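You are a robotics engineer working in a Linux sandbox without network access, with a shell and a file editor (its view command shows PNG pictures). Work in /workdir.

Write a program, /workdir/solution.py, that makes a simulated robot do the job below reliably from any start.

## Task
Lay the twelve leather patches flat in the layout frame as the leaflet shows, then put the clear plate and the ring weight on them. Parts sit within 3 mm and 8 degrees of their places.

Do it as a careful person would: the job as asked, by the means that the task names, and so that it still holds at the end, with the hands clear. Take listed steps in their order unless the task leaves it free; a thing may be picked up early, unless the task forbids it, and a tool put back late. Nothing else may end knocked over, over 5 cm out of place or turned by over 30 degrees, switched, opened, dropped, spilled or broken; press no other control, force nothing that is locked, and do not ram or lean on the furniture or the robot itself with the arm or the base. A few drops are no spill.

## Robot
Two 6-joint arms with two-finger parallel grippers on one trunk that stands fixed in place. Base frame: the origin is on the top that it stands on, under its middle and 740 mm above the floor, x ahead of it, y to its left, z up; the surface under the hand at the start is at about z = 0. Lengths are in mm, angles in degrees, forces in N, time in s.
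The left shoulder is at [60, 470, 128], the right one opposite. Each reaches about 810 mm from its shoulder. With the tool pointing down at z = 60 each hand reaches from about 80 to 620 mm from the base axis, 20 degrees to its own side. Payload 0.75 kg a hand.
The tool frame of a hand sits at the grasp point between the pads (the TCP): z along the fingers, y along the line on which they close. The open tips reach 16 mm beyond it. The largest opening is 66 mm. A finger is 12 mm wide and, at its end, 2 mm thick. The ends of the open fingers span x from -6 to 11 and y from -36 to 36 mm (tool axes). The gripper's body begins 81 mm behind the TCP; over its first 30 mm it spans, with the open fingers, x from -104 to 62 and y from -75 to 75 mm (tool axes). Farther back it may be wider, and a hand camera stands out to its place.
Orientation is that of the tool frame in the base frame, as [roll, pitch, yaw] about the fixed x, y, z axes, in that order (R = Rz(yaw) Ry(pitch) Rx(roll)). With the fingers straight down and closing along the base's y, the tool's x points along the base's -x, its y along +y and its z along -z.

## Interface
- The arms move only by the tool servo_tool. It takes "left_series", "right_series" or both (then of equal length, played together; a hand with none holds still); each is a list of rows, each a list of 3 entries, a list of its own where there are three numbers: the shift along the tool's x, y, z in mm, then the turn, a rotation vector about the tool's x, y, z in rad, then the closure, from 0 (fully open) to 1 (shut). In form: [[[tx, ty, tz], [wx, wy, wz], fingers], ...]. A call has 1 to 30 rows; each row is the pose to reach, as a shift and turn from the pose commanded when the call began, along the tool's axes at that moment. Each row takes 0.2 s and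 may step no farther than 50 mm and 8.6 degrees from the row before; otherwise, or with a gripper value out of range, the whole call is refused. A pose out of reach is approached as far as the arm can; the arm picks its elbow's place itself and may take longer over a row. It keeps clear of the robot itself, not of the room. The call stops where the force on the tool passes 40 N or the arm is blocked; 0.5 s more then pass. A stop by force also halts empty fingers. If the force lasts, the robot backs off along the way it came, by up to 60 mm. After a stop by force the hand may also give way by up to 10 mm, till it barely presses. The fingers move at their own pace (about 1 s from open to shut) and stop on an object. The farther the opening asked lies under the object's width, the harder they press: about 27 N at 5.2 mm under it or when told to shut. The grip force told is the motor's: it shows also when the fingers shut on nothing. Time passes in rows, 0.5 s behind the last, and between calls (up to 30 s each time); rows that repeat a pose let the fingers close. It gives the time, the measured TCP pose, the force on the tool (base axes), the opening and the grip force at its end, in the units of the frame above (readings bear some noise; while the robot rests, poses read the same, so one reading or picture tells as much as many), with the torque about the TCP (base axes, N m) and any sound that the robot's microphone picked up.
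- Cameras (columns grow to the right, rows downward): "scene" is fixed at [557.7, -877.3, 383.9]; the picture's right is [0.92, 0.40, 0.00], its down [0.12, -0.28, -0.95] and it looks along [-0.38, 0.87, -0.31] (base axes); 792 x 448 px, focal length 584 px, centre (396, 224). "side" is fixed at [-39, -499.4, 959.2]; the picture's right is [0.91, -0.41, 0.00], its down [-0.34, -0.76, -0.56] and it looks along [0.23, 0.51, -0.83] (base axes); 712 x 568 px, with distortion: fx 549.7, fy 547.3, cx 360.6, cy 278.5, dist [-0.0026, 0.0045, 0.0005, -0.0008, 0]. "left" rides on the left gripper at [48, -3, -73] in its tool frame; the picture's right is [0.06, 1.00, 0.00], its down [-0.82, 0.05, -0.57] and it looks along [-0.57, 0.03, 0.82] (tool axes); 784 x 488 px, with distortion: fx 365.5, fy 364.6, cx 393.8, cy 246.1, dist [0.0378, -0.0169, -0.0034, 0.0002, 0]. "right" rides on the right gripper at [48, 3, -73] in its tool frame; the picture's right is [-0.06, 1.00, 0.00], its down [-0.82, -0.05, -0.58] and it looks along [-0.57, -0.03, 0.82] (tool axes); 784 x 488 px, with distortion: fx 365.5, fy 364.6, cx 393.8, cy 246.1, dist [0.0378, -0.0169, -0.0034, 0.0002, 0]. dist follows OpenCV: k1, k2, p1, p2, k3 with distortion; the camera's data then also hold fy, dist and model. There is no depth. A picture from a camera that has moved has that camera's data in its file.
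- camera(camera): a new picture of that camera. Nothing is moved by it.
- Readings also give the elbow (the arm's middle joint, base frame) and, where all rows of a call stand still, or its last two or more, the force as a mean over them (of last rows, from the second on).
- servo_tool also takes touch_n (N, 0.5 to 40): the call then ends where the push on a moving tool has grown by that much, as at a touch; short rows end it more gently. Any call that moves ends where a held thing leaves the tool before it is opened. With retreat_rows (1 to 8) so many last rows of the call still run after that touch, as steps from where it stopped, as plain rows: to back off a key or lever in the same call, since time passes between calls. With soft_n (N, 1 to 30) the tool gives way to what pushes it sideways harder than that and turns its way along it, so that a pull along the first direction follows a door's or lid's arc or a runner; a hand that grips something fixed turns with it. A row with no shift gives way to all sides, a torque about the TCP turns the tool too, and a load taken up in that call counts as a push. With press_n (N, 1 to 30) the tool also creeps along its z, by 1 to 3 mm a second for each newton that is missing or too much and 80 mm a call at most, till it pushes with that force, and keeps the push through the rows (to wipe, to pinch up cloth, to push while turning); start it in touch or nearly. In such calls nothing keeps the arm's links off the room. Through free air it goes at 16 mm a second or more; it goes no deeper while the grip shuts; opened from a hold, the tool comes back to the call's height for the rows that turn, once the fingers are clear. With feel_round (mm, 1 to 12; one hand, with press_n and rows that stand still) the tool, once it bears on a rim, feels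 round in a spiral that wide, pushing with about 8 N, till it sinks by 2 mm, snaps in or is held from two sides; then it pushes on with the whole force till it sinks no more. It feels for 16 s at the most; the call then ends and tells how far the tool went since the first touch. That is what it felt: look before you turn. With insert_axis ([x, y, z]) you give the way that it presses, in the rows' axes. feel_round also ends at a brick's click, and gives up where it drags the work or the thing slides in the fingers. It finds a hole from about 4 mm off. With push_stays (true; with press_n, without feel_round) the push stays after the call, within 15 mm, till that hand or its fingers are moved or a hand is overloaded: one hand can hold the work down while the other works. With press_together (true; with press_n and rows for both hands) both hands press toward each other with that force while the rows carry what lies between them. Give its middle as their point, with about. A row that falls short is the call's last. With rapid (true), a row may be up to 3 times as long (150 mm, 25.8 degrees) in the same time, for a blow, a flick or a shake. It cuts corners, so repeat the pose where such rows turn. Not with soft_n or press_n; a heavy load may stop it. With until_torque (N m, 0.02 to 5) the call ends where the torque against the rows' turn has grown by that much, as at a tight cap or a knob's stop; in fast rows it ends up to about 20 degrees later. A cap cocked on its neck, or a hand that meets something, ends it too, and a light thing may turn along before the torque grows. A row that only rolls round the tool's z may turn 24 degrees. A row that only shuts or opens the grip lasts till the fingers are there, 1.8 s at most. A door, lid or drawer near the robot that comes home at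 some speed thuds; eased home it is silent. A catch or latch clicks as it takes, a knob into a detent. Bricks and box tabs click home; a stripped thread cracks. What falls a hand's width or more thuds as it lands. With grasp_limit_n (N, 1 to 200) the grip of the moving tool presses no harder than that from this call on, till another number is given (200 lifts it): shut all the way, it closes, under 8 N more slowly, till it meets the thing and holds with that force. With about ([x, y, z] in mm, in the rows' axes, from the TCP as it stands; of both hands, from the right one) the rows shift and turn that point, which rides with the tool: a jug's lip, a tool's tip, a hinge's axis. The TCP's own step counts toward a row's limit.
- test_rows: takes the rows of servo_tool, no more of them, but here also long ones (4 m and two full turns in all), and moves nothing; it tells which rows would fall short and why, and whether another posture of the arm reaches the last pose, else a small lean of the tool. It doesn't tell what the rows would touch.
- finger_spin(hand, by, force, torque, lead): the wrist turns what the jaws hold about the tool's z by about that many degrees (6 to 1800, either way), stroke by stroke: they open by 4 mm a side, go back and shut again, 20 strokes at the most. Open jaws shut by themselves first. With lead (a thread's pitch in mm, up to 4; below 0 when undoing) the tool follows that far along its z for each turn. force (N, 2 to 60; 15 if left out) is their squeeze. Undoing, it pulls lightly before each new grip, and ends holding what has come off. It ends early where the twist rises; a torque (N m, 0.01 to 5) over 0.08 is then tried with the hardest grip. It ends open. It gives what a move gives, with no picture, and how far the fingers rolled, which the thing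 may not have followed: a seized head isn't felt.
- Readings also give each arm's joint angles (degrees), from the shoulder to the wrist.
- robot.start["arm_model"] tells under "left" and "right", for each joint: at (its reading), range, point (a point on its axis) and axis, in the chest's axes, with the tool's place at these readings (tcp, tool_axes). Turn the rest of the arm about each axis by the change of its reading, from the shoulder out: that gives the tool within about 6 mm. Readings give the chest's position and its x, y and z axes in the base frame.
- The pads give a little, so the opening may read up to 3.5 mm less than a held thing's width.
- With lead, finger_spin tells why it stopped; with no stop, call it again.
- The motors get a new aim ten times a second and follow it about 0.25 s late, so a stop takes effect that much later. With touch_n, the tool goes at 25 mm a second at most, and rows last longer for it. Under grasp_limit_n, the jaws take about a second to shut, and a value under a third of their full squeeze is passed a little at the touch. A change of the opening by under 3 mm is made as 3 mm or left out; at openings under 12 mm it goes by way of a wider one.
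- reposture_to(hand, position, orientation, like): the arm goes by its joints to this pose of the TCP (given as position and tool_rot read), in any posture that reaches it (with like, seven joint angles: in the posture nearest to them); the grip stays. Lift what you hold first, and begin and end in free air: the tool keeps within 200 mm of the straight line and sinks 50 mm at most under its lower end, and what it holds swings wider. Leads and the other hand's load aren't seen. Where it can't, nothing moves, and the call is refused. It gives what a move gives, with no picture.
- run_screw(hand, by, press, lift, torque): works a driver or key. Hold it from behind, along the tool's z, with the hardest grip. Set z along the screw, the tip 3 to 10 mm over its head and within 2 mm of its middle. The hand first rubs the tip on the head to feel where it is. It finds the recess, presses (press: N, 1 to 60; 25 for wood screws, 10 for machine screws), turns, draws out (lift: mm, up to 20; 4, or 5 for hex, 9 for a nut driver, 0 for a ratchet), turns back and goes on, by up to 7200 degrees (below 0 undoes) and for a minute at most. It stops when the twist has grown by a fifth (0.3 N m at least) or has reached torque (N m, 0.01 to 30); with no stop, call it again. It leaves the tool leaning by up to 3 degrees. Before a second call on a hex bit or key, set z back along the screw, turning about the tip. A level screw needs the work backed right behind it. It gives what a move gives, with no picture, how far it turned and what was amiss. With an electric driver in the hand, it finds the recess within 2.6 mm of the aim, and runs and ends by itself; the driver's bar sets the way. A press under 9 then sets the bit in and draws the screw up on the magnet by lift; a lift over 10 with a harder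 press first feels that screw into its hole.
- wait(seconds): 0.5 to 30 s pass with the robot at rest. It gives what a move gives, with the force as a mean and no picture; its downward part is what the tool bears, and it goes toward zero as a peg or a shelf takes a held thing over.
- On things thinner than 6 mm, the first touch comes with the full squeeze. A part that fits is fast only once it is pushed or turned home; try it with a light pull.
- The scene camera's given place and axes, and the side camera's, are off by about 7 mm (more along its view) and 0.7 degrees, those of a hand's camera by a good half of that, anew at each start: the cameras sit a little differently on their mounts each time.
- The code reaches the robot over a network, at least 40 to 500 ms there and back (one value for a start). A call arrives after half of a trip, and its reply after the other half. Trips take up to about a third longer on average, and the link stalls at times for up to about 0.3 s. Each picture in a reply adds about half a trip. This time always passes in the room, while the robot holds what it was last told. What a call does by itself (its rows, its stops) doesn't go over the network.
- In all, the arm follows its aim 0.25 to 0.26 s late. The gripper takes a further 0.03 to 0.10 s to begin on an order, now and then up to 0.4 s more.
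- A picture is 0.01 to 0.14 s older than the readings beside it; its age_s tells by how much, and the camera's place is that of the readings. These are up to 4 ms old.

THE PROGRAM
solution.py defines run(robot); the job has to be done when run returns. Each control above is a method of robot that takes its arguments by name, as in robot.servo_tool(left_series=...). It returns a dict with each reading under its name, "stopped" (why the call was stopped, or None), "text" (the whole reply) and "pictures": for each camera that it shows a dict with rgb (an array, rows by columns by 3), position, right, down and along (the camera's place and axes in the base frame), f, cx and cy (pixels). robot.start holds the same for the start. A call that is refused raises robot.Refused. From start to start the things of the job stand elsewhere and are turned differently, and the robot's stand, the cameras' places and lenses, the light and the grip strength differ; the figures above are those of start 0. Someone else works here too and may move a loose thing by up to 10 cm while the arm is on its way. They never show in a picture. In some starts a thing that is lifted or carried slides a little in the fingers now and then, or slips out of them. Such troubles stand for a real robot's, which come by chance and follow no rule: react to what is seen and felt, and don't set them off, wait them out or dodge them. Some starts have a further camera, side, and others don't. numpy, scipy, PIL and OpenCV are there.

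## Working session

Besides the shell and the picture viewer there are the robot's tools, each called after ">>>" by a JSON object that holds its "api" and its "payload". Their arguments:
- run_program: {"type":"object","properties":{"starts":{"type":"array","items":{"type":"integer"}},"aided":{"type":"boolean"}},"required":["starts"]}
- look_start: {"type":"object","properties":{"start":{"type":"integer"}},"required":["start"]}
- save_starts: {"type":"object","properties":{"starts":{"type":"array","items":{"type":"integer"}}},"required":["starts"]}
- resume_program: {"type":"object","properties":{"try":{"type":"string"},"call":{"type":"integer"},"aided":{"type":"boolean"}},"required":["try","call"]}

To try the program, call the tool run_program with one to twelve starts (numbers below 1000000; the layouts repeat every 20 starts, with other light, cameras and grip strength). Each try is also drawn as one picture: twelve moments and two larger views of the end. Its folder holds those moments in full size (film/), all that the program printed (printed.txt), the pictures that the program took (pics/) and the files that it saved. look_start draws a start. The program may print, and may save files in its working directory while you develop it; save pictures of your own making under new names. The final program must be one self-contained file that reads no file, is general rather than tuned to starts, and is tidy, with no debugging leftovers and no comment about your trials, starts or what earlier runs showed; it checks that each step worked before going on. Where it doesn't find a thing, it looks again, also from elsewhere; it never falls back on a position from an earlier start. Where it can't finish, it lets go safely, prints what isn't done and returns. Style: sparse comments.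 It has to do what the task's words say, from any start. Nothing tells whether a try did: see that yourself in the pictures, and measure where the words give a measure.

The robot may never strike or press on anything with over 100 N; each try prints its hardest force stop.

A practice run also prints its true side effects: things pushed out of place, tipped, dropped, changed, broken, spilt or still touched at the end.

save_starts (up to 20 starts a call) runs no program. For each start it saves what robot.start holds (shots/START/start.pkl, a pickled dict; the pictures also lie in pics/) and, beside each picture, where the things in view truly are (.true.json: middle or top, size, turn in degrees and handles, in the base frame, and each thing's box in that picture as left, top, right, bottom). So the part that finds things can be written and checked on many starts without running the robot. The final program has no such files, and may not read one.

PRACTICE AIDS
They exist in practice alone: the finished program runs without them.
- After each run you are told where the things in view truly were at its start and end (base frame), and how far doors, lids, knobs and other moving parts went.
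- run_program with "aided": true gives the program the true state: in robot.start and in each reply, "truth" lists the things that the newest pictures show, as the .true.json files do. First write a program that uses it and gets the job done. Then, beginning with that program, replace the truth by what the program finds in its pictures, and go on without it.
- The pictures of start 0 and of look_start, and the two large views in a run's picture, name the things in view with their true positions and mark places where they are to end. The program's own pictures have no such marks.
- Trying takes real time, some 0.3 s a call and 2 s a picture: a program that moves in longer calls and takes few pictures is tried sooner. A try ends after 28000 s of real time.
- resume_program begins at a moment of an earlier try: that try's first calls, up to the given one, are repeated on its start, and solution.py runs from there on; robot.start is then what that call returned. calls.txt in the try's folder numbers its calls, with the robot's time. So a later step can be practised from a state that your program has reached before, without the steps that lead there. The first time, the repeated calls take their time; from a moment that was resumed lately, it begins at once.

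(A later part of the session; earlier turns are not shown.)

```bash
cd /workdir && md5sum solution.py tmp/bak/solution_070.py && wc -l solution.py && ls runs | tail -15 && ls runs/070_start182 && for d in runs/070_*; do echo "$d waits=$(grep -c ' wait' $d/calls.txt) calls=$(wc -l < $d/calls.txt) printed=$(cat $d/printed.txt | tr '\n' '|')"; done
```

```text
80dca121e18bd7c438c8fd6a73c99b5e  solution.py
80dca121e18bd7c438c8fd6a73c99b5e  tmp/bak/solution_070.py
1739 solution.py
067_start150
068_start146
069_start149
070_start171
070_start172
070_start173
070_start174
070_start175
070_start176
070_start177
070_start178
070_start179
070_start180
070_start181
070_start182
calls.txt
film
film.png
pics
printed.txt
solution.py
runs/070_start171 waits=0 calls=443 printed=done|
runs/070_start172 waits=0 calls=486 printed=done|
runs/070_start173 waits=0 calls=509 printed=done|
runs/070_start174 waits=0 calls=472 printed=done|
runs/070_start175 waits=1 calls=496 printed=done|
runs/070_start176 waits=0 calls=552 printed=done|
runs/070_start177 waits=0 calls=474 printed=done|
runs/070_start178 waits=0 calls=531 printed=done|
runs/070_start179 waits=1 calls=543 printed=done|
runs/070_start180 waits=0 calls=500 printed=done|
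runs/070_start181 waits=0 calls=489 printed=done|
runs/070_start182 waits=0 calls=487 printed=done|
```

View /workdir/runs/070_start182/film.png

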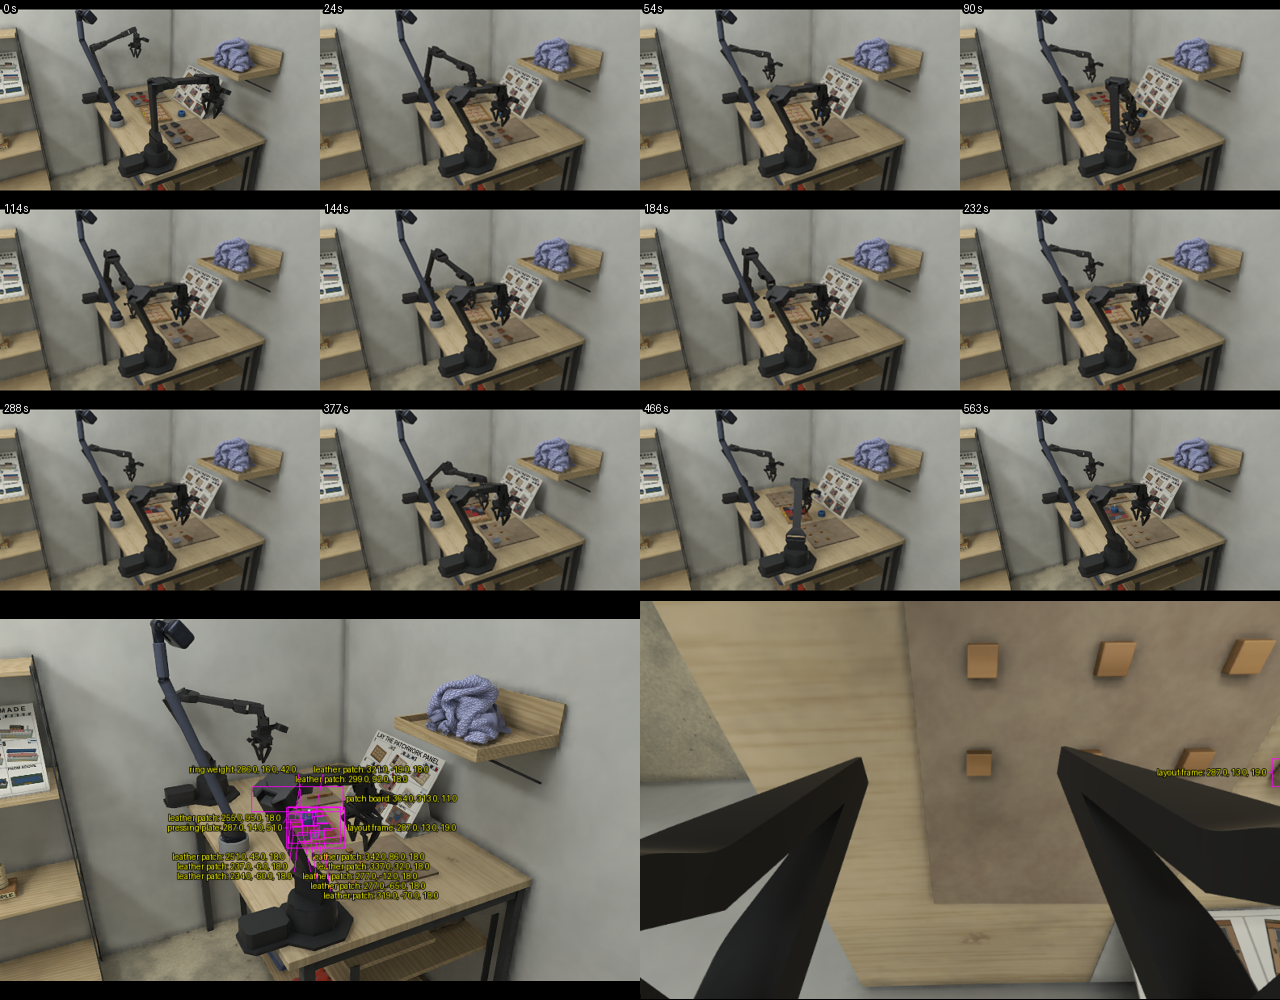

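```bash
cd /workdir && grep -n "wait" solution.py; echo; for s in 175 179; do n=$(grep -n ' wait' runs/070_start$s/calls.txt | cut -d: -f1); echo "== $s line $n"; sed -n "$((n-12)),$((n+10))p" runs/070_start$s/calls.txt | cut -c1-260; done; ls runs/070_start175/pics | head -8
```

```text
1651:                arm.call("wait", seconds=.5)

== 175 line 454
442 624.7 s camera
443 626.0 s servo_tool
444 627.1 s servo_tool
445 628.1 s servo_tool
446 629.1 s servo_tool
447 630.1 s servo_tool
448 631.2 s servo_tool
449 632.2 s servo_tool
450 634.1 s servo_tool
451 635.9 s servo_tool
452 637.5 s servo_tool
453 639.6 s servo_tool
454 641.0 s wait
455 643.0 s servo_tool
456 646.3 s servo_tool
457 646.6 s camera
458 650.9 s servo_tool
459 651.2 s camera
460 653.6 s servo_tool
461 653.9 s camera
462 662.8 s servo_tool
463 663.2 s camera
464 664.4 s servo_tool
== 179 line 454
442 477.9 s servo_tool
443 478.7 s servo_tool
444 479.7 s servo_tool
445 480.4 s servo_tool
446 481.2 s servo_tool
447 482.0 s servo_tool
448 482.9 s servo_tool
449 483.8 s servo_tool
450 484.5 s servo_tool
451 485.3 s servo_tool
452 486.1 s servo_tool
453 487.2 s servo_tool
454 488.3 s wait
455 489.6 s servo_tool
456 490.3 s servo_tool
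457 490.4 s camera
458 491.9 s servo_tool
459 492.0 s camera
460 492.9 s servo_tool
461 493.6 s servo_tool
462 494.5 s servo_tool
463 495.3 s servo_tool
464 496.0 s servo_tool
000_left.json
000_left.png
000_right.json
000_right.png
000_scene.json
000_scene.png
000_side.json
000_side.png
```

```bash
cd /workdir && cat src/50_job.py
```

```text
# ---------------------------------------------------------------- the job

RELAY_COST = 40.
# From the head of the plate's post: a view of it, then a stroke that presses one half of a patch onto it.
FLIP_WAY = [hand_pose([30, 0, 40]), *[hand_pose([-16, 0, above], 0, -10) for above in (15, -24, 50)]]


class Job(Table):
    def seats(self, part):
        """The poses in the frame that are right for a part. The plate keeps its way round."""
        if part is self.ring:
            return [self.plate.rest @ seat for seat in part.seats]
        return [min(part.seats, key=lambda seat: abs(shift_between(self.frame.pose @ seat, part.pose)[5]))]

    def free_spot(self, part):
        """A place on the bare table that both arms reach, to hand a part over; None if there is none."""
        spots = np.array([[x, y] for x in range(40, 470, 10) for y in range(-150, 160, 10)], float)
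        radius = norm(part.corners, axis=1).max()
        room = np.min([*[-room_inside(corners, spots) - radius - 12 for corners, _ in self.obstacles(part)],
                       *[norm(spots - p, axis=1) - 60 for p in self.bad_spots],
                       *[565 - norm(spots - SHOULDER[:2] * [1, side], axis=1) for side in (1, -1)],
                       norm(spots, axis=1) - radius - 75], 0)
        return spots[room.argmax()] if room.max() > -8 else None

    def grasp_pose(self, arm, part, grip, obstacles):
        """The tool's pose for a grip, raised till the fingertips clear what is under them, and how awkward it is."""
        wanted = resting(part.pose) @ grip.tool
        T = arm.eased(wanted)
        fingers = finger_points(T, grip.width + grip.play)
        floor = part.pose[2, 3] if part.pose[2, 3] < BOARD_Z + 3 else BOARD_Z
        by = max(.5 - min(clearance(fingers, obstacles, grip.play / 8), fingers[:, 2].min() - floor), 0)
        lean, T = abs(turn_of((inv(wanted) @ T)[:3, :3])), raised(T, by)
        return T, 8 * by + 50 * max(by - 2.8, 0) + 12 * lean[0] + 3 * lean[1] + 400 * (headroom(T, obstacles) < 10)

    def plan(self, part):
        """The arm and the grip that best take a part to its seat, or else to where the other arm can."""
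        seats = [self.frame.pose @ seat for seat in self.seats(part)]
        spot, obstacles, options = self.free_spot(part), self.obstacles(part), []
        relay = RELAY_COST * (1 + 2 * part.heavy) if spot is not None and norm(part.pose[:2, 3] - spot) > 50 else np.inf
        for arm, grip in product(self.arms, part.grips):
            start, cost = self.grasp_pose(arm, part, grip, obstacles)
            cost += grip.cost + arm.strain(start, part.lift, part.heavy)
            if np.isfinite(cost):
                options.append((cost, arm, grip, start))
        best = (np.inf, None, None)
        for cost, arm, grip, start in sorted(options, key=lambda option: option[0]):
            if cost < best[0]:
                ends = [hand_pose(self.plate.pose[:3, 3])] if part.face_down else [seat @ grip.tool for seat in seats]
                cost += min(relay, *[arm.strain(T, part.lift, part.heavy) for T in ends])
            if cost < best[0] and self.has_room(arm, start):
                best = cost, arm, grip
        if best[1] is None:
            raise Missing("the %s is out of reach" % part.name)
        return best[1:]

    def fetch(self, part):
        arm, grip = self.plan(part)
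        self.use(arm)
        arm.closure = 1 - (grip.width + grip.play) / FULL_OPENING
        hover = resting(part.pose) @ grip.tool
        self.travel(arm, arm.at_height(hover, self.clear_height(arm, hover, hover)))
        before, view = part.pose, self.look(arm)
        if part in self.patches:
            self.identify(view, part)
        self.sight(view, part)
        if abs(shift_between(before, part.pose)).max() > 8:
            raise Trouble("the %s lies elsewhere than it seemed" % part.name)
        grip.cost += 15
        for above, across in ((part.height + 5 if part is not self.plate else 20, 3), (2.5, grip.play / 6)):
            goal = self.grasp_pose(arm, part, grip, self.obstacles(part))[0]
            if part.stray:
                arm.lower(raised(goal, above))
            arm.move(raised(goal, above), step=12.)
            if not arm.settle(raised(goal, above), across, 2., 2., tries=20):
                raise Trouble("the hand does not come to rest at the %s" % part.name)
            if above > 3:
                self.sight(self.look(arm), part)
        if part.stray and not part.heavy and part.pose[2, 3] < PEDESTAL_Z - 3:
            arm.touch_down(goal)
        else:
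            arm.descend(goal, 1. + part.stray)
        hold = inv(arm.tool) @ resting(part.pose)
        arm.grip(0, grasp_limit_n=part.squeeze)
        hold[1, 3] = inv(grip.tool)[1, 3]
        arm.set_load(part, hold)
        part.lost = True
        if abs(arm.opening - grip.width + 2) > 6:
            raise Unseen("the grip on the %s is %.0f mm wide" % (part.name, arm.opening))
        grip.cost -= 15
        arm.move(arm.at_height(arm.tool, self.clear_height(arm, arm.tool, arm.tool)), step=12.)

    def release(self, arm, play):
        """Let go, and draw the fingers straight up."""
        part, T = arm.load, arm.tool @ arm.hold
        arm.grip(arm.opening + play)
        arm.set_load(None)
        self.estimate.put(part, T, spread(3, 3, 2, 4))
        arm.move(raised(arm.tool, 8), arm.at_height(arm.tool, self.clear_height(arm, arm.tool, arm.tool)), step=12.)

    def set_down(self, arm):
        """Put the load on the bare table, or else back where it was taken from."""
        part, spot = arm.load, self.free_spot(arm.load)
        place = resting(part.pose)
        if spot is not None:
            turned = {by: level([*spot, 0], yaw_of(self.frame.pose) + by) for by in range(-165, 181, 15)}
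            costs = {by: arm.strain(T @ inv(arm.hold), CARRY_Z, bend=30) + abs(by) / 4 for by, T in turned.items()}
            places = (turned[by] for by in sorted(costs, key=costs.get) if np.isfinite(costs[by]))
            place = next((T for T in places if self.has_room(arm, T @ inv(arm.hold))), place)
        goal = arm.at_height(place @ inv(arm.hold), place[2, 3] + (0 if part.heavy else 1))
        self.travel(arm, raised(goal, 26))
        try:
            arm.lower(raised(goal, 5))
            arm.descend(goal, 6.)
        except Trouble:
            self.bad_spots.append(place[:2, 3])
            raise
        self.release(arm, 14)
        self.estimate.put(part, level([*part.pose[:2, 3], place[2, 3]], yaw_of(part.pose)), spread(4, .2, .05, 5))

    def flip(self, arm):
        """Tip a patch that is face down beyond upright on the plate's post. Put down so, it sinks face up."""
        patch = arm.load
        if self.plate.lost:
            self.find(self.plate)
        ways = [[level([0, 0, POST_TOP], yaw) @ T for T in FLIP_WAY] for yaw in range(0, 360, 30)]
        costs = [sum(arm.strain(self.plate.pose @ T) for T in way) for way in ways]
        if np.isfinite(min(costs)):
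            way = ways[np.argmin(costs)]
            self.travel(arm, self.plate.pose @ way[0])
            self.sight(self.look(arm), self.plate)
            arm.grip(0, grasp_limit_n=4)
            for T in way[1:]:
                arm.move(self.plate.pose @ T, step=6.)
                arm.settle(self.plate.pose @ T, 1.5, 1.5, 3, tries=4)
            patch.turn_over()
            arm.hold = inv(hand_pose([0, 0, 14], 0, 48))
        self.set_down(arm)
        patch.lost = True

    def line_up(self, arm, seat):
        """Bring the load exactly over its seat, as the camera shows them both. Gives the tool's pose for the seat."""
        part = arm.load
        across, angle = (.9, .4) if part.heavy else (.7, .9)
        for slack in np.linspace(1, 1.7, 9):
            T = self.sight(self.look(arm), self.frame) @ seat
            goal, point = arm.at_height(T @ inv(arm.hold), T[2, 3] + part.poise), arm.hold[:3, 3]
            miss = shift_between(arm.tool @ arm.hold, goal @ arm.hold)
            worst = max(norm(miss[:2]) / across, -miss[2] / 1.8, abs(miss[5]) / angle, norm(miss[3:5]) / 1.5)
            if worst < slack and miss[2] < 1.8:
                return T @ inv(arm.hold)
            if norm(miss[:2]) > 15:
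                self.travel(arm, raised(goal, part.lift - part.poise))
            elif norm(miss[:3]) > 9 or norm(miss[:2]) > 3:
                arm.move(raised(goal, 5), step=10.)
            else:
                arm.settle(goal, across * .6, 1.3, angle * .6, tries=16, point=point)
        raise Trouble("the %s does not line up" % part.name)

    def thread(self, arm, goal):
        """Lower the load over the pins or the post."""
        part, hold = arm.load, arm.hold
        for height in np.arange(part.poise - 11, 4, -12):
            arm.descend(raised(goal, height), 3.)
            if height > part.poise - 12:
                self.look(arm)
                slid = shift_between(hold, arm.hold)
                if norm(slid[:3]) > 3 or norm(slid[3:5]) > 2:
                    raise Trouble("the %s caught on its way down" % part.name)
        arm.descend(raised(goal, -2), 3.5)

    def deliver(self, arm):
        part = arm.load
        self.use(arm)
        if part.face_down:
            return self.flip(arm)
        strain, seat = min(((arm.strain(self.frame.pose @ seat @ inv(arm.hold), part.lift, bend=31), seat)
                            for seat in self.seats(part)), key=lambda option: option[0])
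        if np.isinf(strain):
            if not part.heavy:
                self.sight(self.look_down(arm, *self.frame.pose[:2, 3] + [-40, 40 * arm.side]), self.frame)
            return self.set_down(arm)
        goal = self.frame.pose @ seat @ inv(arm.hold)
        self.travel(arm, arm.at_height(goal, self.clear_height(arm, goal, goal)))
        goal = self.line_up(arm, seat @ part.aim)
        if part.heavy:
            self.thread(arm, goal)
        self.release(arm, 20 if part.heavy else 4.5)
        part.pose = self.frame.pose @ seat

    def hover_over(self, part):
        """Bring a camera over a part, unless one is there."""
        goal = hand_pose([*part.pose[:2, 3], part.pose[2, 3] + part.lift + 25 * part.heavy], yaw_of(self.frame.pose))
        for arm in self.arms:
            if norm(carry(arm.tool, TIPS)[:2] - part.pose[:2, 3]) < 25 and tilt_of(arm.tool) > 168:
                return arm
        arm = self.arms[int(part.pose[1, 3] > 0)]
        self.use(arm)
        self.travel(arm, arm.within_reach(goal, lean=20))
        return arm

    def nudge(self, arm, patch, T, seat):
        """Slide a patch that rides on a rib into its cell, under the shut fingertips."""
        corner = patch.corners[patch.room(inv(self.frame.pose) @ T).argmin()]
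        start, end = (carry(P, [*corner * .35, patch.height]) for P in (T, seat))
        way = np.r_[(end - start)[:2], 0]
        goal = pose(start, arm.tool[:3, :3]) @ pose(-TIPS)
        arm.closure = 1.
        arm.move(raised(goal, 8), step=12.)
        arm.settle(raised(goal, 3), 3, 1.5, 5)
        arm.descend(raised(goal, -2), 4.5)
        touch, push = carry(arm.tool, TIPS), way
        for _ in range(4):
            arm.move(pose([*(touch - start + push)[:2], -3]) @ goal, step=1., touching=True)
            short = norm(way) + .5 - (carry(arm.tool, TIPS) - touch) @ unit(way)
            if short < .5:
                break
            push = push + unit(way) * min(short, 2.5)
        patch.pose = seat
        self.withdraw(arm)

    def topple(self, ring):
        """Turn a ring that stands on its rim so far that it sinks onto a face when it is let go."""
        arm = self.hover_over(ring)
        self.sight(self.look(arm), ring)
        middle, yaw = carry(ring.pose, [0, 0, ring.height / 2]), np.arctan2(ring.pose[1, 2], ring.pose[0, 2]) / RAD
        ways = [[hand_pose(middle, yaw + by, pitch, 10) for pitch in pitches]
                for by in (0, 180) for pitches in ((-20, 35), (35, -20))]
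        obstacles = self.obstacles(ring)
        costs = [sum(arm.strain(T, 45) + 100 * (headroom(T, obstacles) < 10) for T in way) for way in ways]
        start, end = ways[np.argmin(costs)]
        self.travel(arm, raised(start, 45))
        self.sight(self.look(arm), ring)
        start, end = (pose(carry(ring.pose, [0, 0, ring.height / 2]) - middle) @ T for T in (start, end))
        arm.settle(raised(start, 20), 3, 3, 3)
        arm.descend(start, 3.)
        ring.lost = True
        arm.grip(0, grasp_limit_n=ring.squeeze)
        arm.move(raised(start, 10), raised(end, 10), step=10.)
        arm.descend(raised(end, 2), 4.)
        arm.grip(FULL_OPENING)
        self.withdraw(arm)

    def check(self, part, seat):
        """Look at a part that is about at its seat. It counts as laid only if it lies well."""
        arm = self.hover_over(part)
        view = self.look(arm)
        frame = self.sight(view.without(part, part.pose), self.frame)
        if part is self.ring:
            view = view.without(self.plate, frame @ self.plate.rest)
        guess = inv(self.frame.pose) @ part.pose
        guess = frame @ level([*guess[:2, 3], seat[2, 3]], yaw_of(guess))
        seen = best_fit(view, part, guess, (spread(1.5, .2, .2, 3), NARROW), (spread(2, 2, 3, 3), NARROW),
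                        (spread(4, 2, 3, 5), WIDE))
        if not seen:
            part.lost = True
            raise Trouble("the %s is not seen in the frame" % part.name)
        rest = inv(frame) @ seen.pose
        if part.lies_well(rest):
            part.rest = rest
            return
        self.estimate.put(part, seen.pose, spread(1, 1, 1.5, 2))
        part.misfits += 1
        if not part.heavy and part.misfits % 4:
            self.nudge(arm, part, seen.pose, frame @ seat)

    def near_seat(self, part):
        for seat in () if part.face_down else self.seats(part):
            miss = shift_between(self.frame.pose @ seat, part.pose)
            if norm(miss[:2]) < 7 and abs(miss[2]) < 6 and (abs(miss[5]) < 10 or part is self.ring):
                return seat

    def step(self, part):
        """Do whatever comes next for a part."""
        holder = next((arm for arm in self.arms if arm.load is part), None)
        if self.frame.lost:
            self.find(self.frame)
        elif holder:
            self.deliver(holder)
        elif part.lost:
            self.find(part)
        elif part is self.ring and tilt_of(part.pose) > 60:
            self.topple(part)
        elif self.near_seat(part) is not None and (part.misfits == 0 or not part.heavy and part.misfits % 4):
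            self.check(part, self.near_seat(part))
        else:
            self.fetch(part)
            part.misfits = 0

    def recover(self, trouble, again):
        """Find out what the hands still hold. A load that is held badly, or troubles again and again, is put down."""
        for arm in self.arms:
            if arm.load:
                arm.call("wait", seconds=.5)
                if arm.opening < max(arm.held_opening - 10, 8):
                    part, T = arm.load, arm.tool @ arm.hold
                    arm.set_load(None)
                    part.pose = T
                elif isinstance(trouble, Unseen) or again > 2:
                    self.let_go(arm)
            if not arm.load and arm.closure > 0:
                self.withdraw(arm)

    def let_go(self, arm):
        """Put the load down if it has been lifted; failing that, leave it on whatever is under it."""
        part = arm.load
        if arm.lowest(arm.tool) > part.pose[2, 3] + 5 or norm((arm.tool @ arm.hold - part.pose)[:2, 3]) > 15:
            with suppress(Trouble):
                self.set_down(arm)
        if arm.load and arm.lowest(arm.tool) > CARRY_Z - 8:
            with suppress(Trouble):
                arm.lower(arm.at_height(arm.tool, 0))
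        if arm.load:
            self.release(arm, 14)
        part.lost = True

    def insist(self, action, *arguments):
        """Repeat an action till it goes through."""
        for again in range(8):
            try:
                return action(*arguments)
            except Missing:
                raise
            except Trouble as trouble:
                reason = str(trouble)
                with suppress(Trouble):
                    self.recover(trouble, again)
        raise Missing(reason)

    def bring(self, part):
        for _ in range(24):
            if part.rest is not None:
                return
            self.insist(self.step, part)
        raise Missing("the %s could not be laid" % part.name)

    def review(self):
        """Look over the laid patches. Gives those that are not seen where they were."""
        if self.frame.lost:
            self.find(self.frame)
        x, y = self.frame.pose[:2, 3]
        arm, amiss = self.arms[int(y > 0)], self.patches
        for ahead in (-35, 35):
            view = self.look_down(arm, x + ahead, y)
            frame = self.sight(view, self.frame)
            seen = {p: best_fit(view, p, frame @ p.rest, (spread(.5, .3, .5, 1), (5, 3))) for p in amiss}
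            amiss = [p for p in amiss if not seen[p] or norm((inv(frame) @ seen[p].pose - p.rest)[:2, 3]) > 1.2]
        return amiss

    def work(self):
        for arm in self.arms:
            self.insist(self.wake, arm)
        self.insist(self.calibrate)
        for arm in self.arms:
            self.insist(self.survey, arm)
        for part in self.parts:
            if part.lost:
                self.insist(self.find, part)
        for patch in self.patches:
            self.bring(patch)
        for patch in self.insist(self.review):
            self.estimate.put(patch, self.frame.pose @ patch.rest, spread(2, 1, 1, 3))
            patch.misfits = 0
            self.bring(patch)
        self.bring(self.plate)
        self.bring(self.ring)


def run(robot):
    job = Job(robot)
    try:
        job.work()
    except Trouble as trouble:
        print("stopped:", trouble)
    for arm in job.arms:
        with suppress(Trouble):
            if arm.load:
                job.let_go(arm)
        with suppress(Trouble):
            job.park(arm)
    undone = [part.name for part in job.parts if part.rest is None]
    print("not done: " + ", ".join(undone) if undone else "done")
```

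```bash
cd /workdir && cat tmp/mont.py; for s in 175 179; do echo "== $s"; ls runs/070_start$s/pics/*.png | wc -l; grep -c camera runs/070_start$s/calls.txt; ls runs/070_start$s/pics/*.png | tail -24 | xargs -n1 basename | tr '\n' ' '; echo; grep -n camera runs/070_start$s/calls.txt | tail -24 | tr '\n' ';'; echo; done; cat tmp/replay.py
```

```text
import sys,cv2,numpy as np
out=sys.argv[1]; cols=int(sys.argv[2]); sc=float(sys.argv[3]); fs=sys.argv[4:]
ims=[]
for f in fs:
    im=cv2.imread(f); im=cv2.resize(im,(int(784*sc),int(784*sc*im.shape[0]/im.shape[1])),interpolation=cv2.INTER_AREA if sc<1 else cv2.INTER_CUBIC)
    cv2.putText(im,f.split('/')[-1][:-4],(5,18),0,.6,(0,255,255),2); ims.append(im)
h=max(i.shape[0] for i in ims); ims=[np.pad(i,((0,h-i.shape[0]),(0,0),(0,0))) for i in ims]
while len(ims)%cols: ims.append(np.zeros_like(ims[0]))
cv2.imwrite(out,np.vstack([np.hstack(ims[i:i+cols]) for i in range(0,len(ims),cols)]))
== 175
127
123
449_left.png 452_left.png 454_left.png 456_left.png 459_left.png 461_left.png 467_left.png 469_left.png 471_left.png 473_left.png 477_left.png 480_right.png 485_right.png 487_right.png 490_right.png 506_right.png 508_right.png 510_right.png 512_right.png 515_right.png 528_right.png 534_right.png 536_right.png 545_left.png 
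403:403 568.1 s camera;406:406 571.4 s camera;408:408 573.8 s camera;410:410 575.8 s camera;412:412 580.9 s camera;414:414 582.6 s camera;420:420 591.5 s camera;422:422 593.0 s camera;424:424 594.7 s camera;426:426 596.4 s camera;430:430 602.5 s camera;433:433 608.5 s camera;437:437 614.0 s camera;439:439 622.1 s camera;442:442 624.7 s camera;457:457 646.6 s camera;459:459 651.2 s camera;461:461 653.9 s camera;463:463 663.2 s camera;466:466 665.8 s camera;478:478 682.1 s camera;484:484 687.6 s camera;486:486 689.3 s camera;495:495 706.9 s camera;
== 179
126
122
441_left.png 443_left.png 445_left.png 462_left.png 480_left.png 500_left.png 502_left.png 515_left.png 518_left.png 520_left.png 522_left.png 524_left.png 527_left.png 534_left.png 536_left.png 553_left.png 555_left.png 559_left.png 563_right.png 565_right.png 573_right.png 576_right.png 578_right.png 588_left.png 
400:400 446.7 s camera;402:402 447.6 s camera;404:404 448.4 s camera;421:421 461.8 s camera;438:438 474.8 s camera;457:457 490.4 s camera;459:459 492.0 s camera;472:472 501.6 s camera;475:475 504.1 s camera;477:477 506.0 s camera;479:479 507.4 s camera;481:481 512.3 s camera;484:484 514.2 s camera;490:490 522.1 s camera;492:492 523.2 s camera;509:509 535.9 s camera;511:511 537.0 s camera;515:515 540.8 s camera;518:518 549.4 s camera;520:520 550.2 s camera;528:528 561.0 s camera;531:531 562.6 s camera;533:533 563.7 s camera;542:542 578.0 s camera;
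# usage: exec after core; Replay(run_dir) acts as robot
import glob,pickle,os,re
class Done(BaseException): pass
class Replay:
    class Refused(Exception): pass
    def __init__(s,d):
        s.d=sorted(glob.glob('/workdir/runs/%03d_*'%d))[-1] if isinstance(d,int) else glob.glob('/workdir/runs/'+d+'*')[0]
        s.log=pickle.load(open(s.d+'/log.pkl','rb')); s.n=0
        files=[f for f in sorted(glob.glob(s.d+'/pics/*.png'),key=lambda f:int(os.path.basename(f).split('_')[0])) if not os.path.basename(f).startswith('000_')]
        cams=[i for i,l in enumerate(s.log) if l[0]=='camera']
        s.file=dict(zip(cams,files))
        s.start=dict(s.log[0][2]); s.start['pictures']={k:dict(v,rgb=cv2.imread(s.d+'/pics/000_%s.png'%k)[:,:,::-1].copy()) for k,v in s.start['pictures'].items()}
        s.last=s.start
    def reply(s,i):
        d=dict(s.log[i][2])
        if i in s.file: d['pictures']={k:dict(v,rgb=cv2.imread(s.file[i])[:,:,::-1].copy()) for k,v in d['pictures'].items()}
        return d
    def camera(s,camera):
        if s.n+1>=len(s.log): raise Done()
        while s.log[s.n+1][0]!='camera':
            s.n+=1; s.last=s.log[s.n][2]; s.skipped(s.last)
            if s.n+1>=len(s.log): raise Done()
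        s.n+=1
        if s.log[s.n][1]['camera']!=camera: print('REPLAY DIVERGED at',s.n); raise Done()
        return s.reply(s.n)
    def skipped(s,r): pass
    def servo_tool(s,**kw):
        if s.n+1>=len(s.log): raise Done()
        if s.log[s.n+1][0]!='camera': s.n+=1; s.last=s.log[s.n][2]
        return dict(s.last,stopped=s.last.get('stopped'))
    wait=reposture_to=servo_tool
```

```bash
cd /workdir && python3 tmp/mont.py tmp/m175.png 3 .6 $(for n in 477_left 480_right 485_right 487_right 490_right 506_right 508_right 510_right 512_right 515_right 534_right 545_left; do echo runs/070_start175/pics/$n.png; done) && python3 tmp/mont.py tmp/m179.png 3 .6 $(for n in 443_left 445_left 462_left 480_left 500_left 502_left 515_left 518_left 527_left 536_left 559_left 588_left; do echo runs/070_start179/pics/$n.png; done); sed -n 438,460p runs/070_start179/calls.txt | tr '\n' ';'
```

```text
438 474.8 s camera;439 475.6 s servo_tool;440 476.4 s servo_tool;441 477.2 s servo_tool;442 477.9 s servo_tool;443 478.7 s servo_tool;444 479.7 s servo_tool;445 480.4 s servo_tool;446 481.2 s servo_tool;447 482.0 s servo_tool;448 482.9 s servo_tool;449 483.8 s servo_tool;450 484.5 s servo_tool;451 485.3 s servo_tool;452 486.1 s servo_tool;453 487.2 s servo_tool;454 488.3 s wait;455 489.6 s servo_tool;456 490.3 s servo_tool;457 490.4 s camera;458 491.9 s servo_tool;459 492.0 s camera;460 492.9 s servo_tool;
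```

View /workdir/tmp/m175.png

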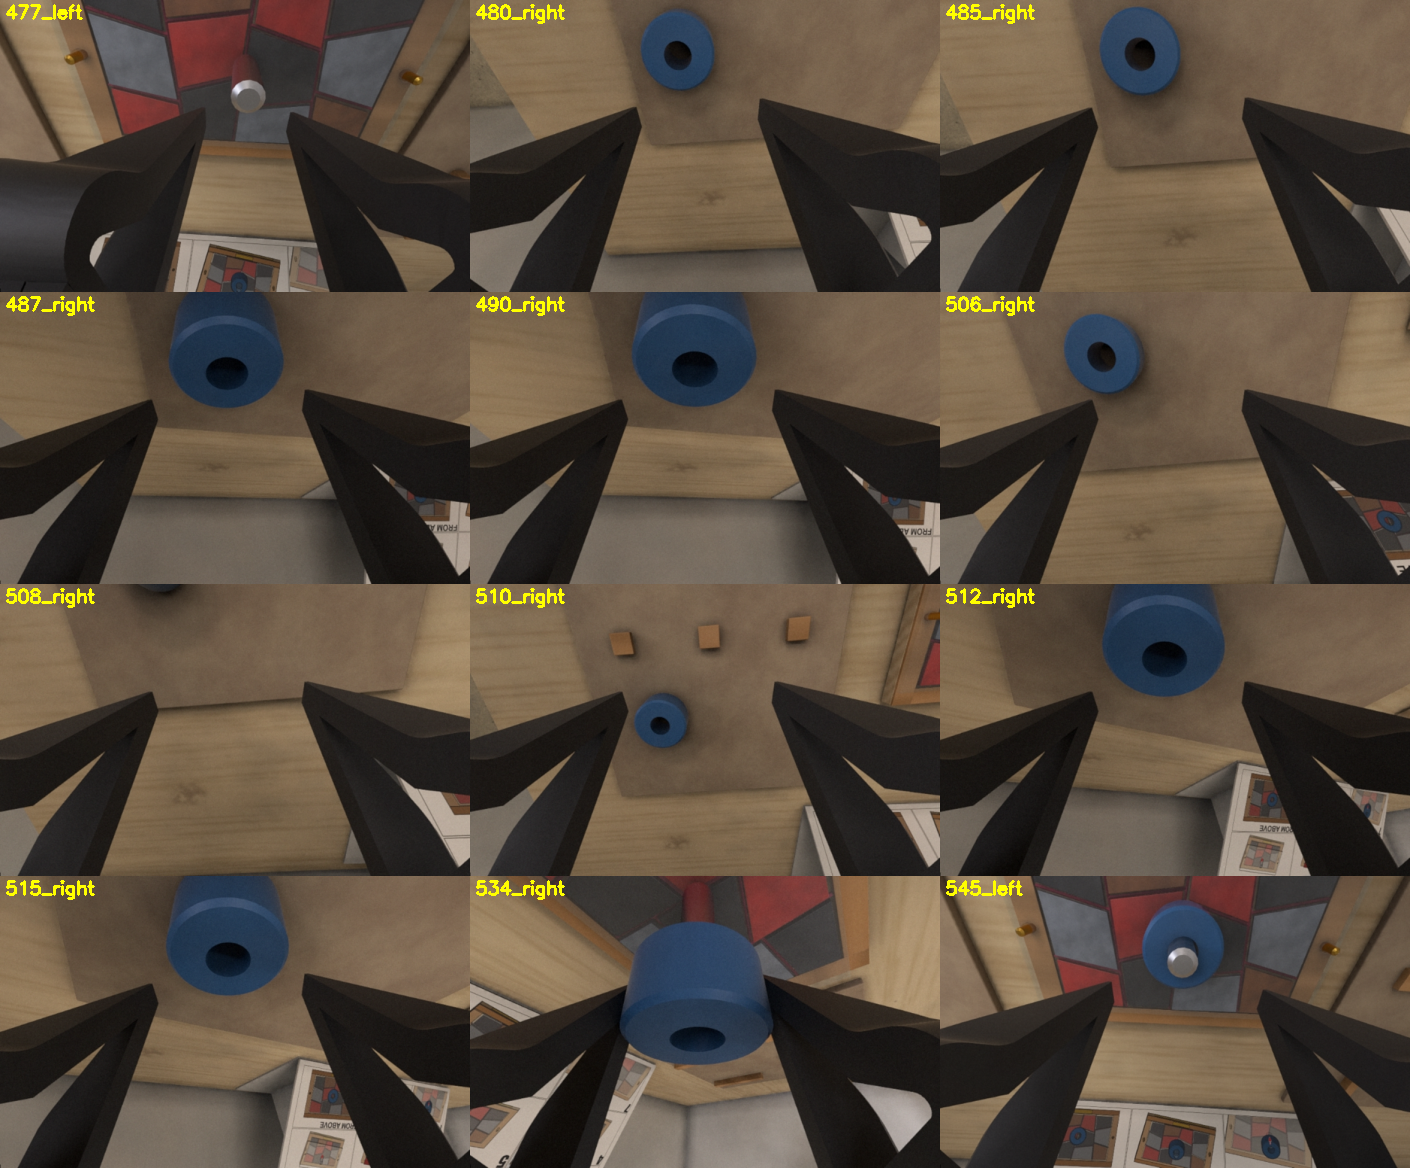

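View /workdir/tmp/m179.png

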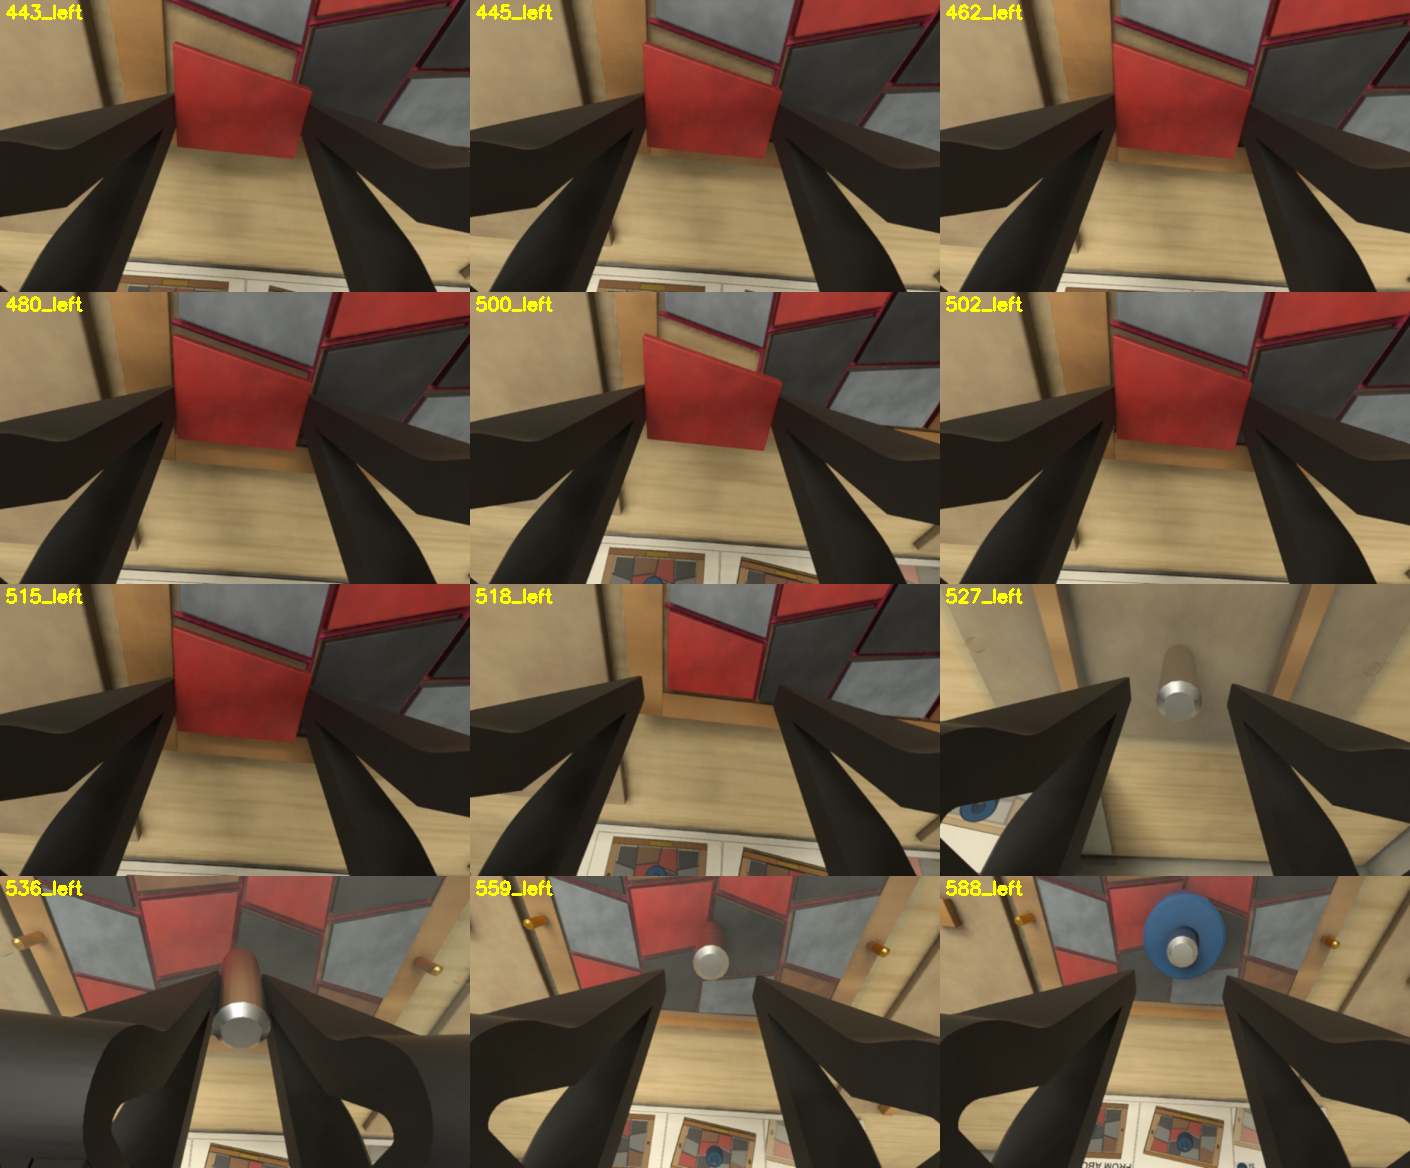

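```bash
cd /workdir && grep -n "set_load(None)\|stopped\|held_opening\|raise Unseen" solution.py; sed -n '/    def call(self/,/^    def [a-z_]*(self.*:$/p' solution.py | head -50; sed -n '/    def send(self/,+40p' solution.py | head -60
```

```text
885:        self.load = self.hold = self.held_opening = self.known = None
978:        if reply["stopped"]:
981:            raise Trouble("%s arm: %s" % (self.name, reply["stopped"]))
1110:        self.load, self.hold, self.held_opening = thing, hold, self.opening
1204:            raise Unseen("the %s is not seen in the hand" % arm.load.name)
1446:            raise Unseen("the grip on the %s is %.0f mm wide" % (part.name, arm.opening))
1454:        arm.set_load(None)
1652:                if arm.opening < max(arm.held_opening - 10, 8):
1654:                    arm.set_load(None)
1731:        print("stopped:", trouble)
    def call(self, control, **arguments):
        try:
            reply = getattr(self.robot, control)(**arguments)
        except self.robot.Refused as refusal:
            raise Trouble("%s arm: %s" % (self.name, refusal)) from None
        self.read(reply)
        return reply

    def series(self, aims):
    def send(self, aims, **options):
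        reply = self.call("servo_tool", **self.series(aims), **options)
        self.aim = aims[-1]
        if reply["stopped"]:
            self.aim = self.q.copy()
            self.joints.unsettle(1.)
            raise Trouble("%s arm: %s" % (self.name, reply["stopped"]))

    def follow(self, path, ways=None, touching=False):
        """Run through joint angles, aiming beyond them by the play and the sag of the joints."""
        ways, last, aims = self.joints.ways if ways is None else ways, self.q, [self.aim]
        self.joints.unsettle(.012 * abs(path[-1] - self.q)[:5].max())
        for q in path:
            ways = np.clip(ways + (q - last) / .05, -1, 1)
            aim, last = q + self.joints.lead(q, ways), q
            gap = shift_between(forward(aims[-1], self.side), forward(aim, self.side))
            parts = int(max(norm(gap[:3]) / 45, norm(gap[3:]) / 8)) + 1
            aims += list(np.linspace(aims[-1], aim, parts + 1)[1:])
        for i in range(1, len(aims), 30):
            self.send(aims[i:i + 30])
        self.joints.ways = ways
        if not touching:
            self.joints.learn(last - self.q)

    def go_to(self, q):
        """Set the aim anew, in absolute terms."""
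        goal = forward(q, self.side)
        angles = Rotation.from_matrix(goal[:3, :3]).as_euler("xyz", degrees=True)
        self.call("reposture_to", hand=self.name, position=goal[:3, 3].tolist(), orientation=angles.tolist())
        self.aim = q

    def fold(self):
        """Bend a stretched arm. Its elbow gives way in the right direction only while it is lowered briskly."""
        swing, slant, roll = self.q[0], self.q[1] + (self.q[2] - STRAIGHT) / 2, self.q[5]

        def posture(lower, bend):
            lift, elbow = slant + lower - bend / 2, STRAIGHT + bend
            return np.array([swing, lift, elbow, 0, 180 - lift - elbow, roll])

        for attempt in range(10):
            with suppress(Trouble):
```

```bash
cd /workdir && python3 tmp/mont.py tmp/mend.png 3 .6 $(for s in $(seq 171 182); do f=$(ls runs/070_start$s/pics/*.png | sort -V | tail -1); cp $f tmp/end_$s.png; echo tmp/end_$s.png; done) && echo ok
```

```text
ok
```

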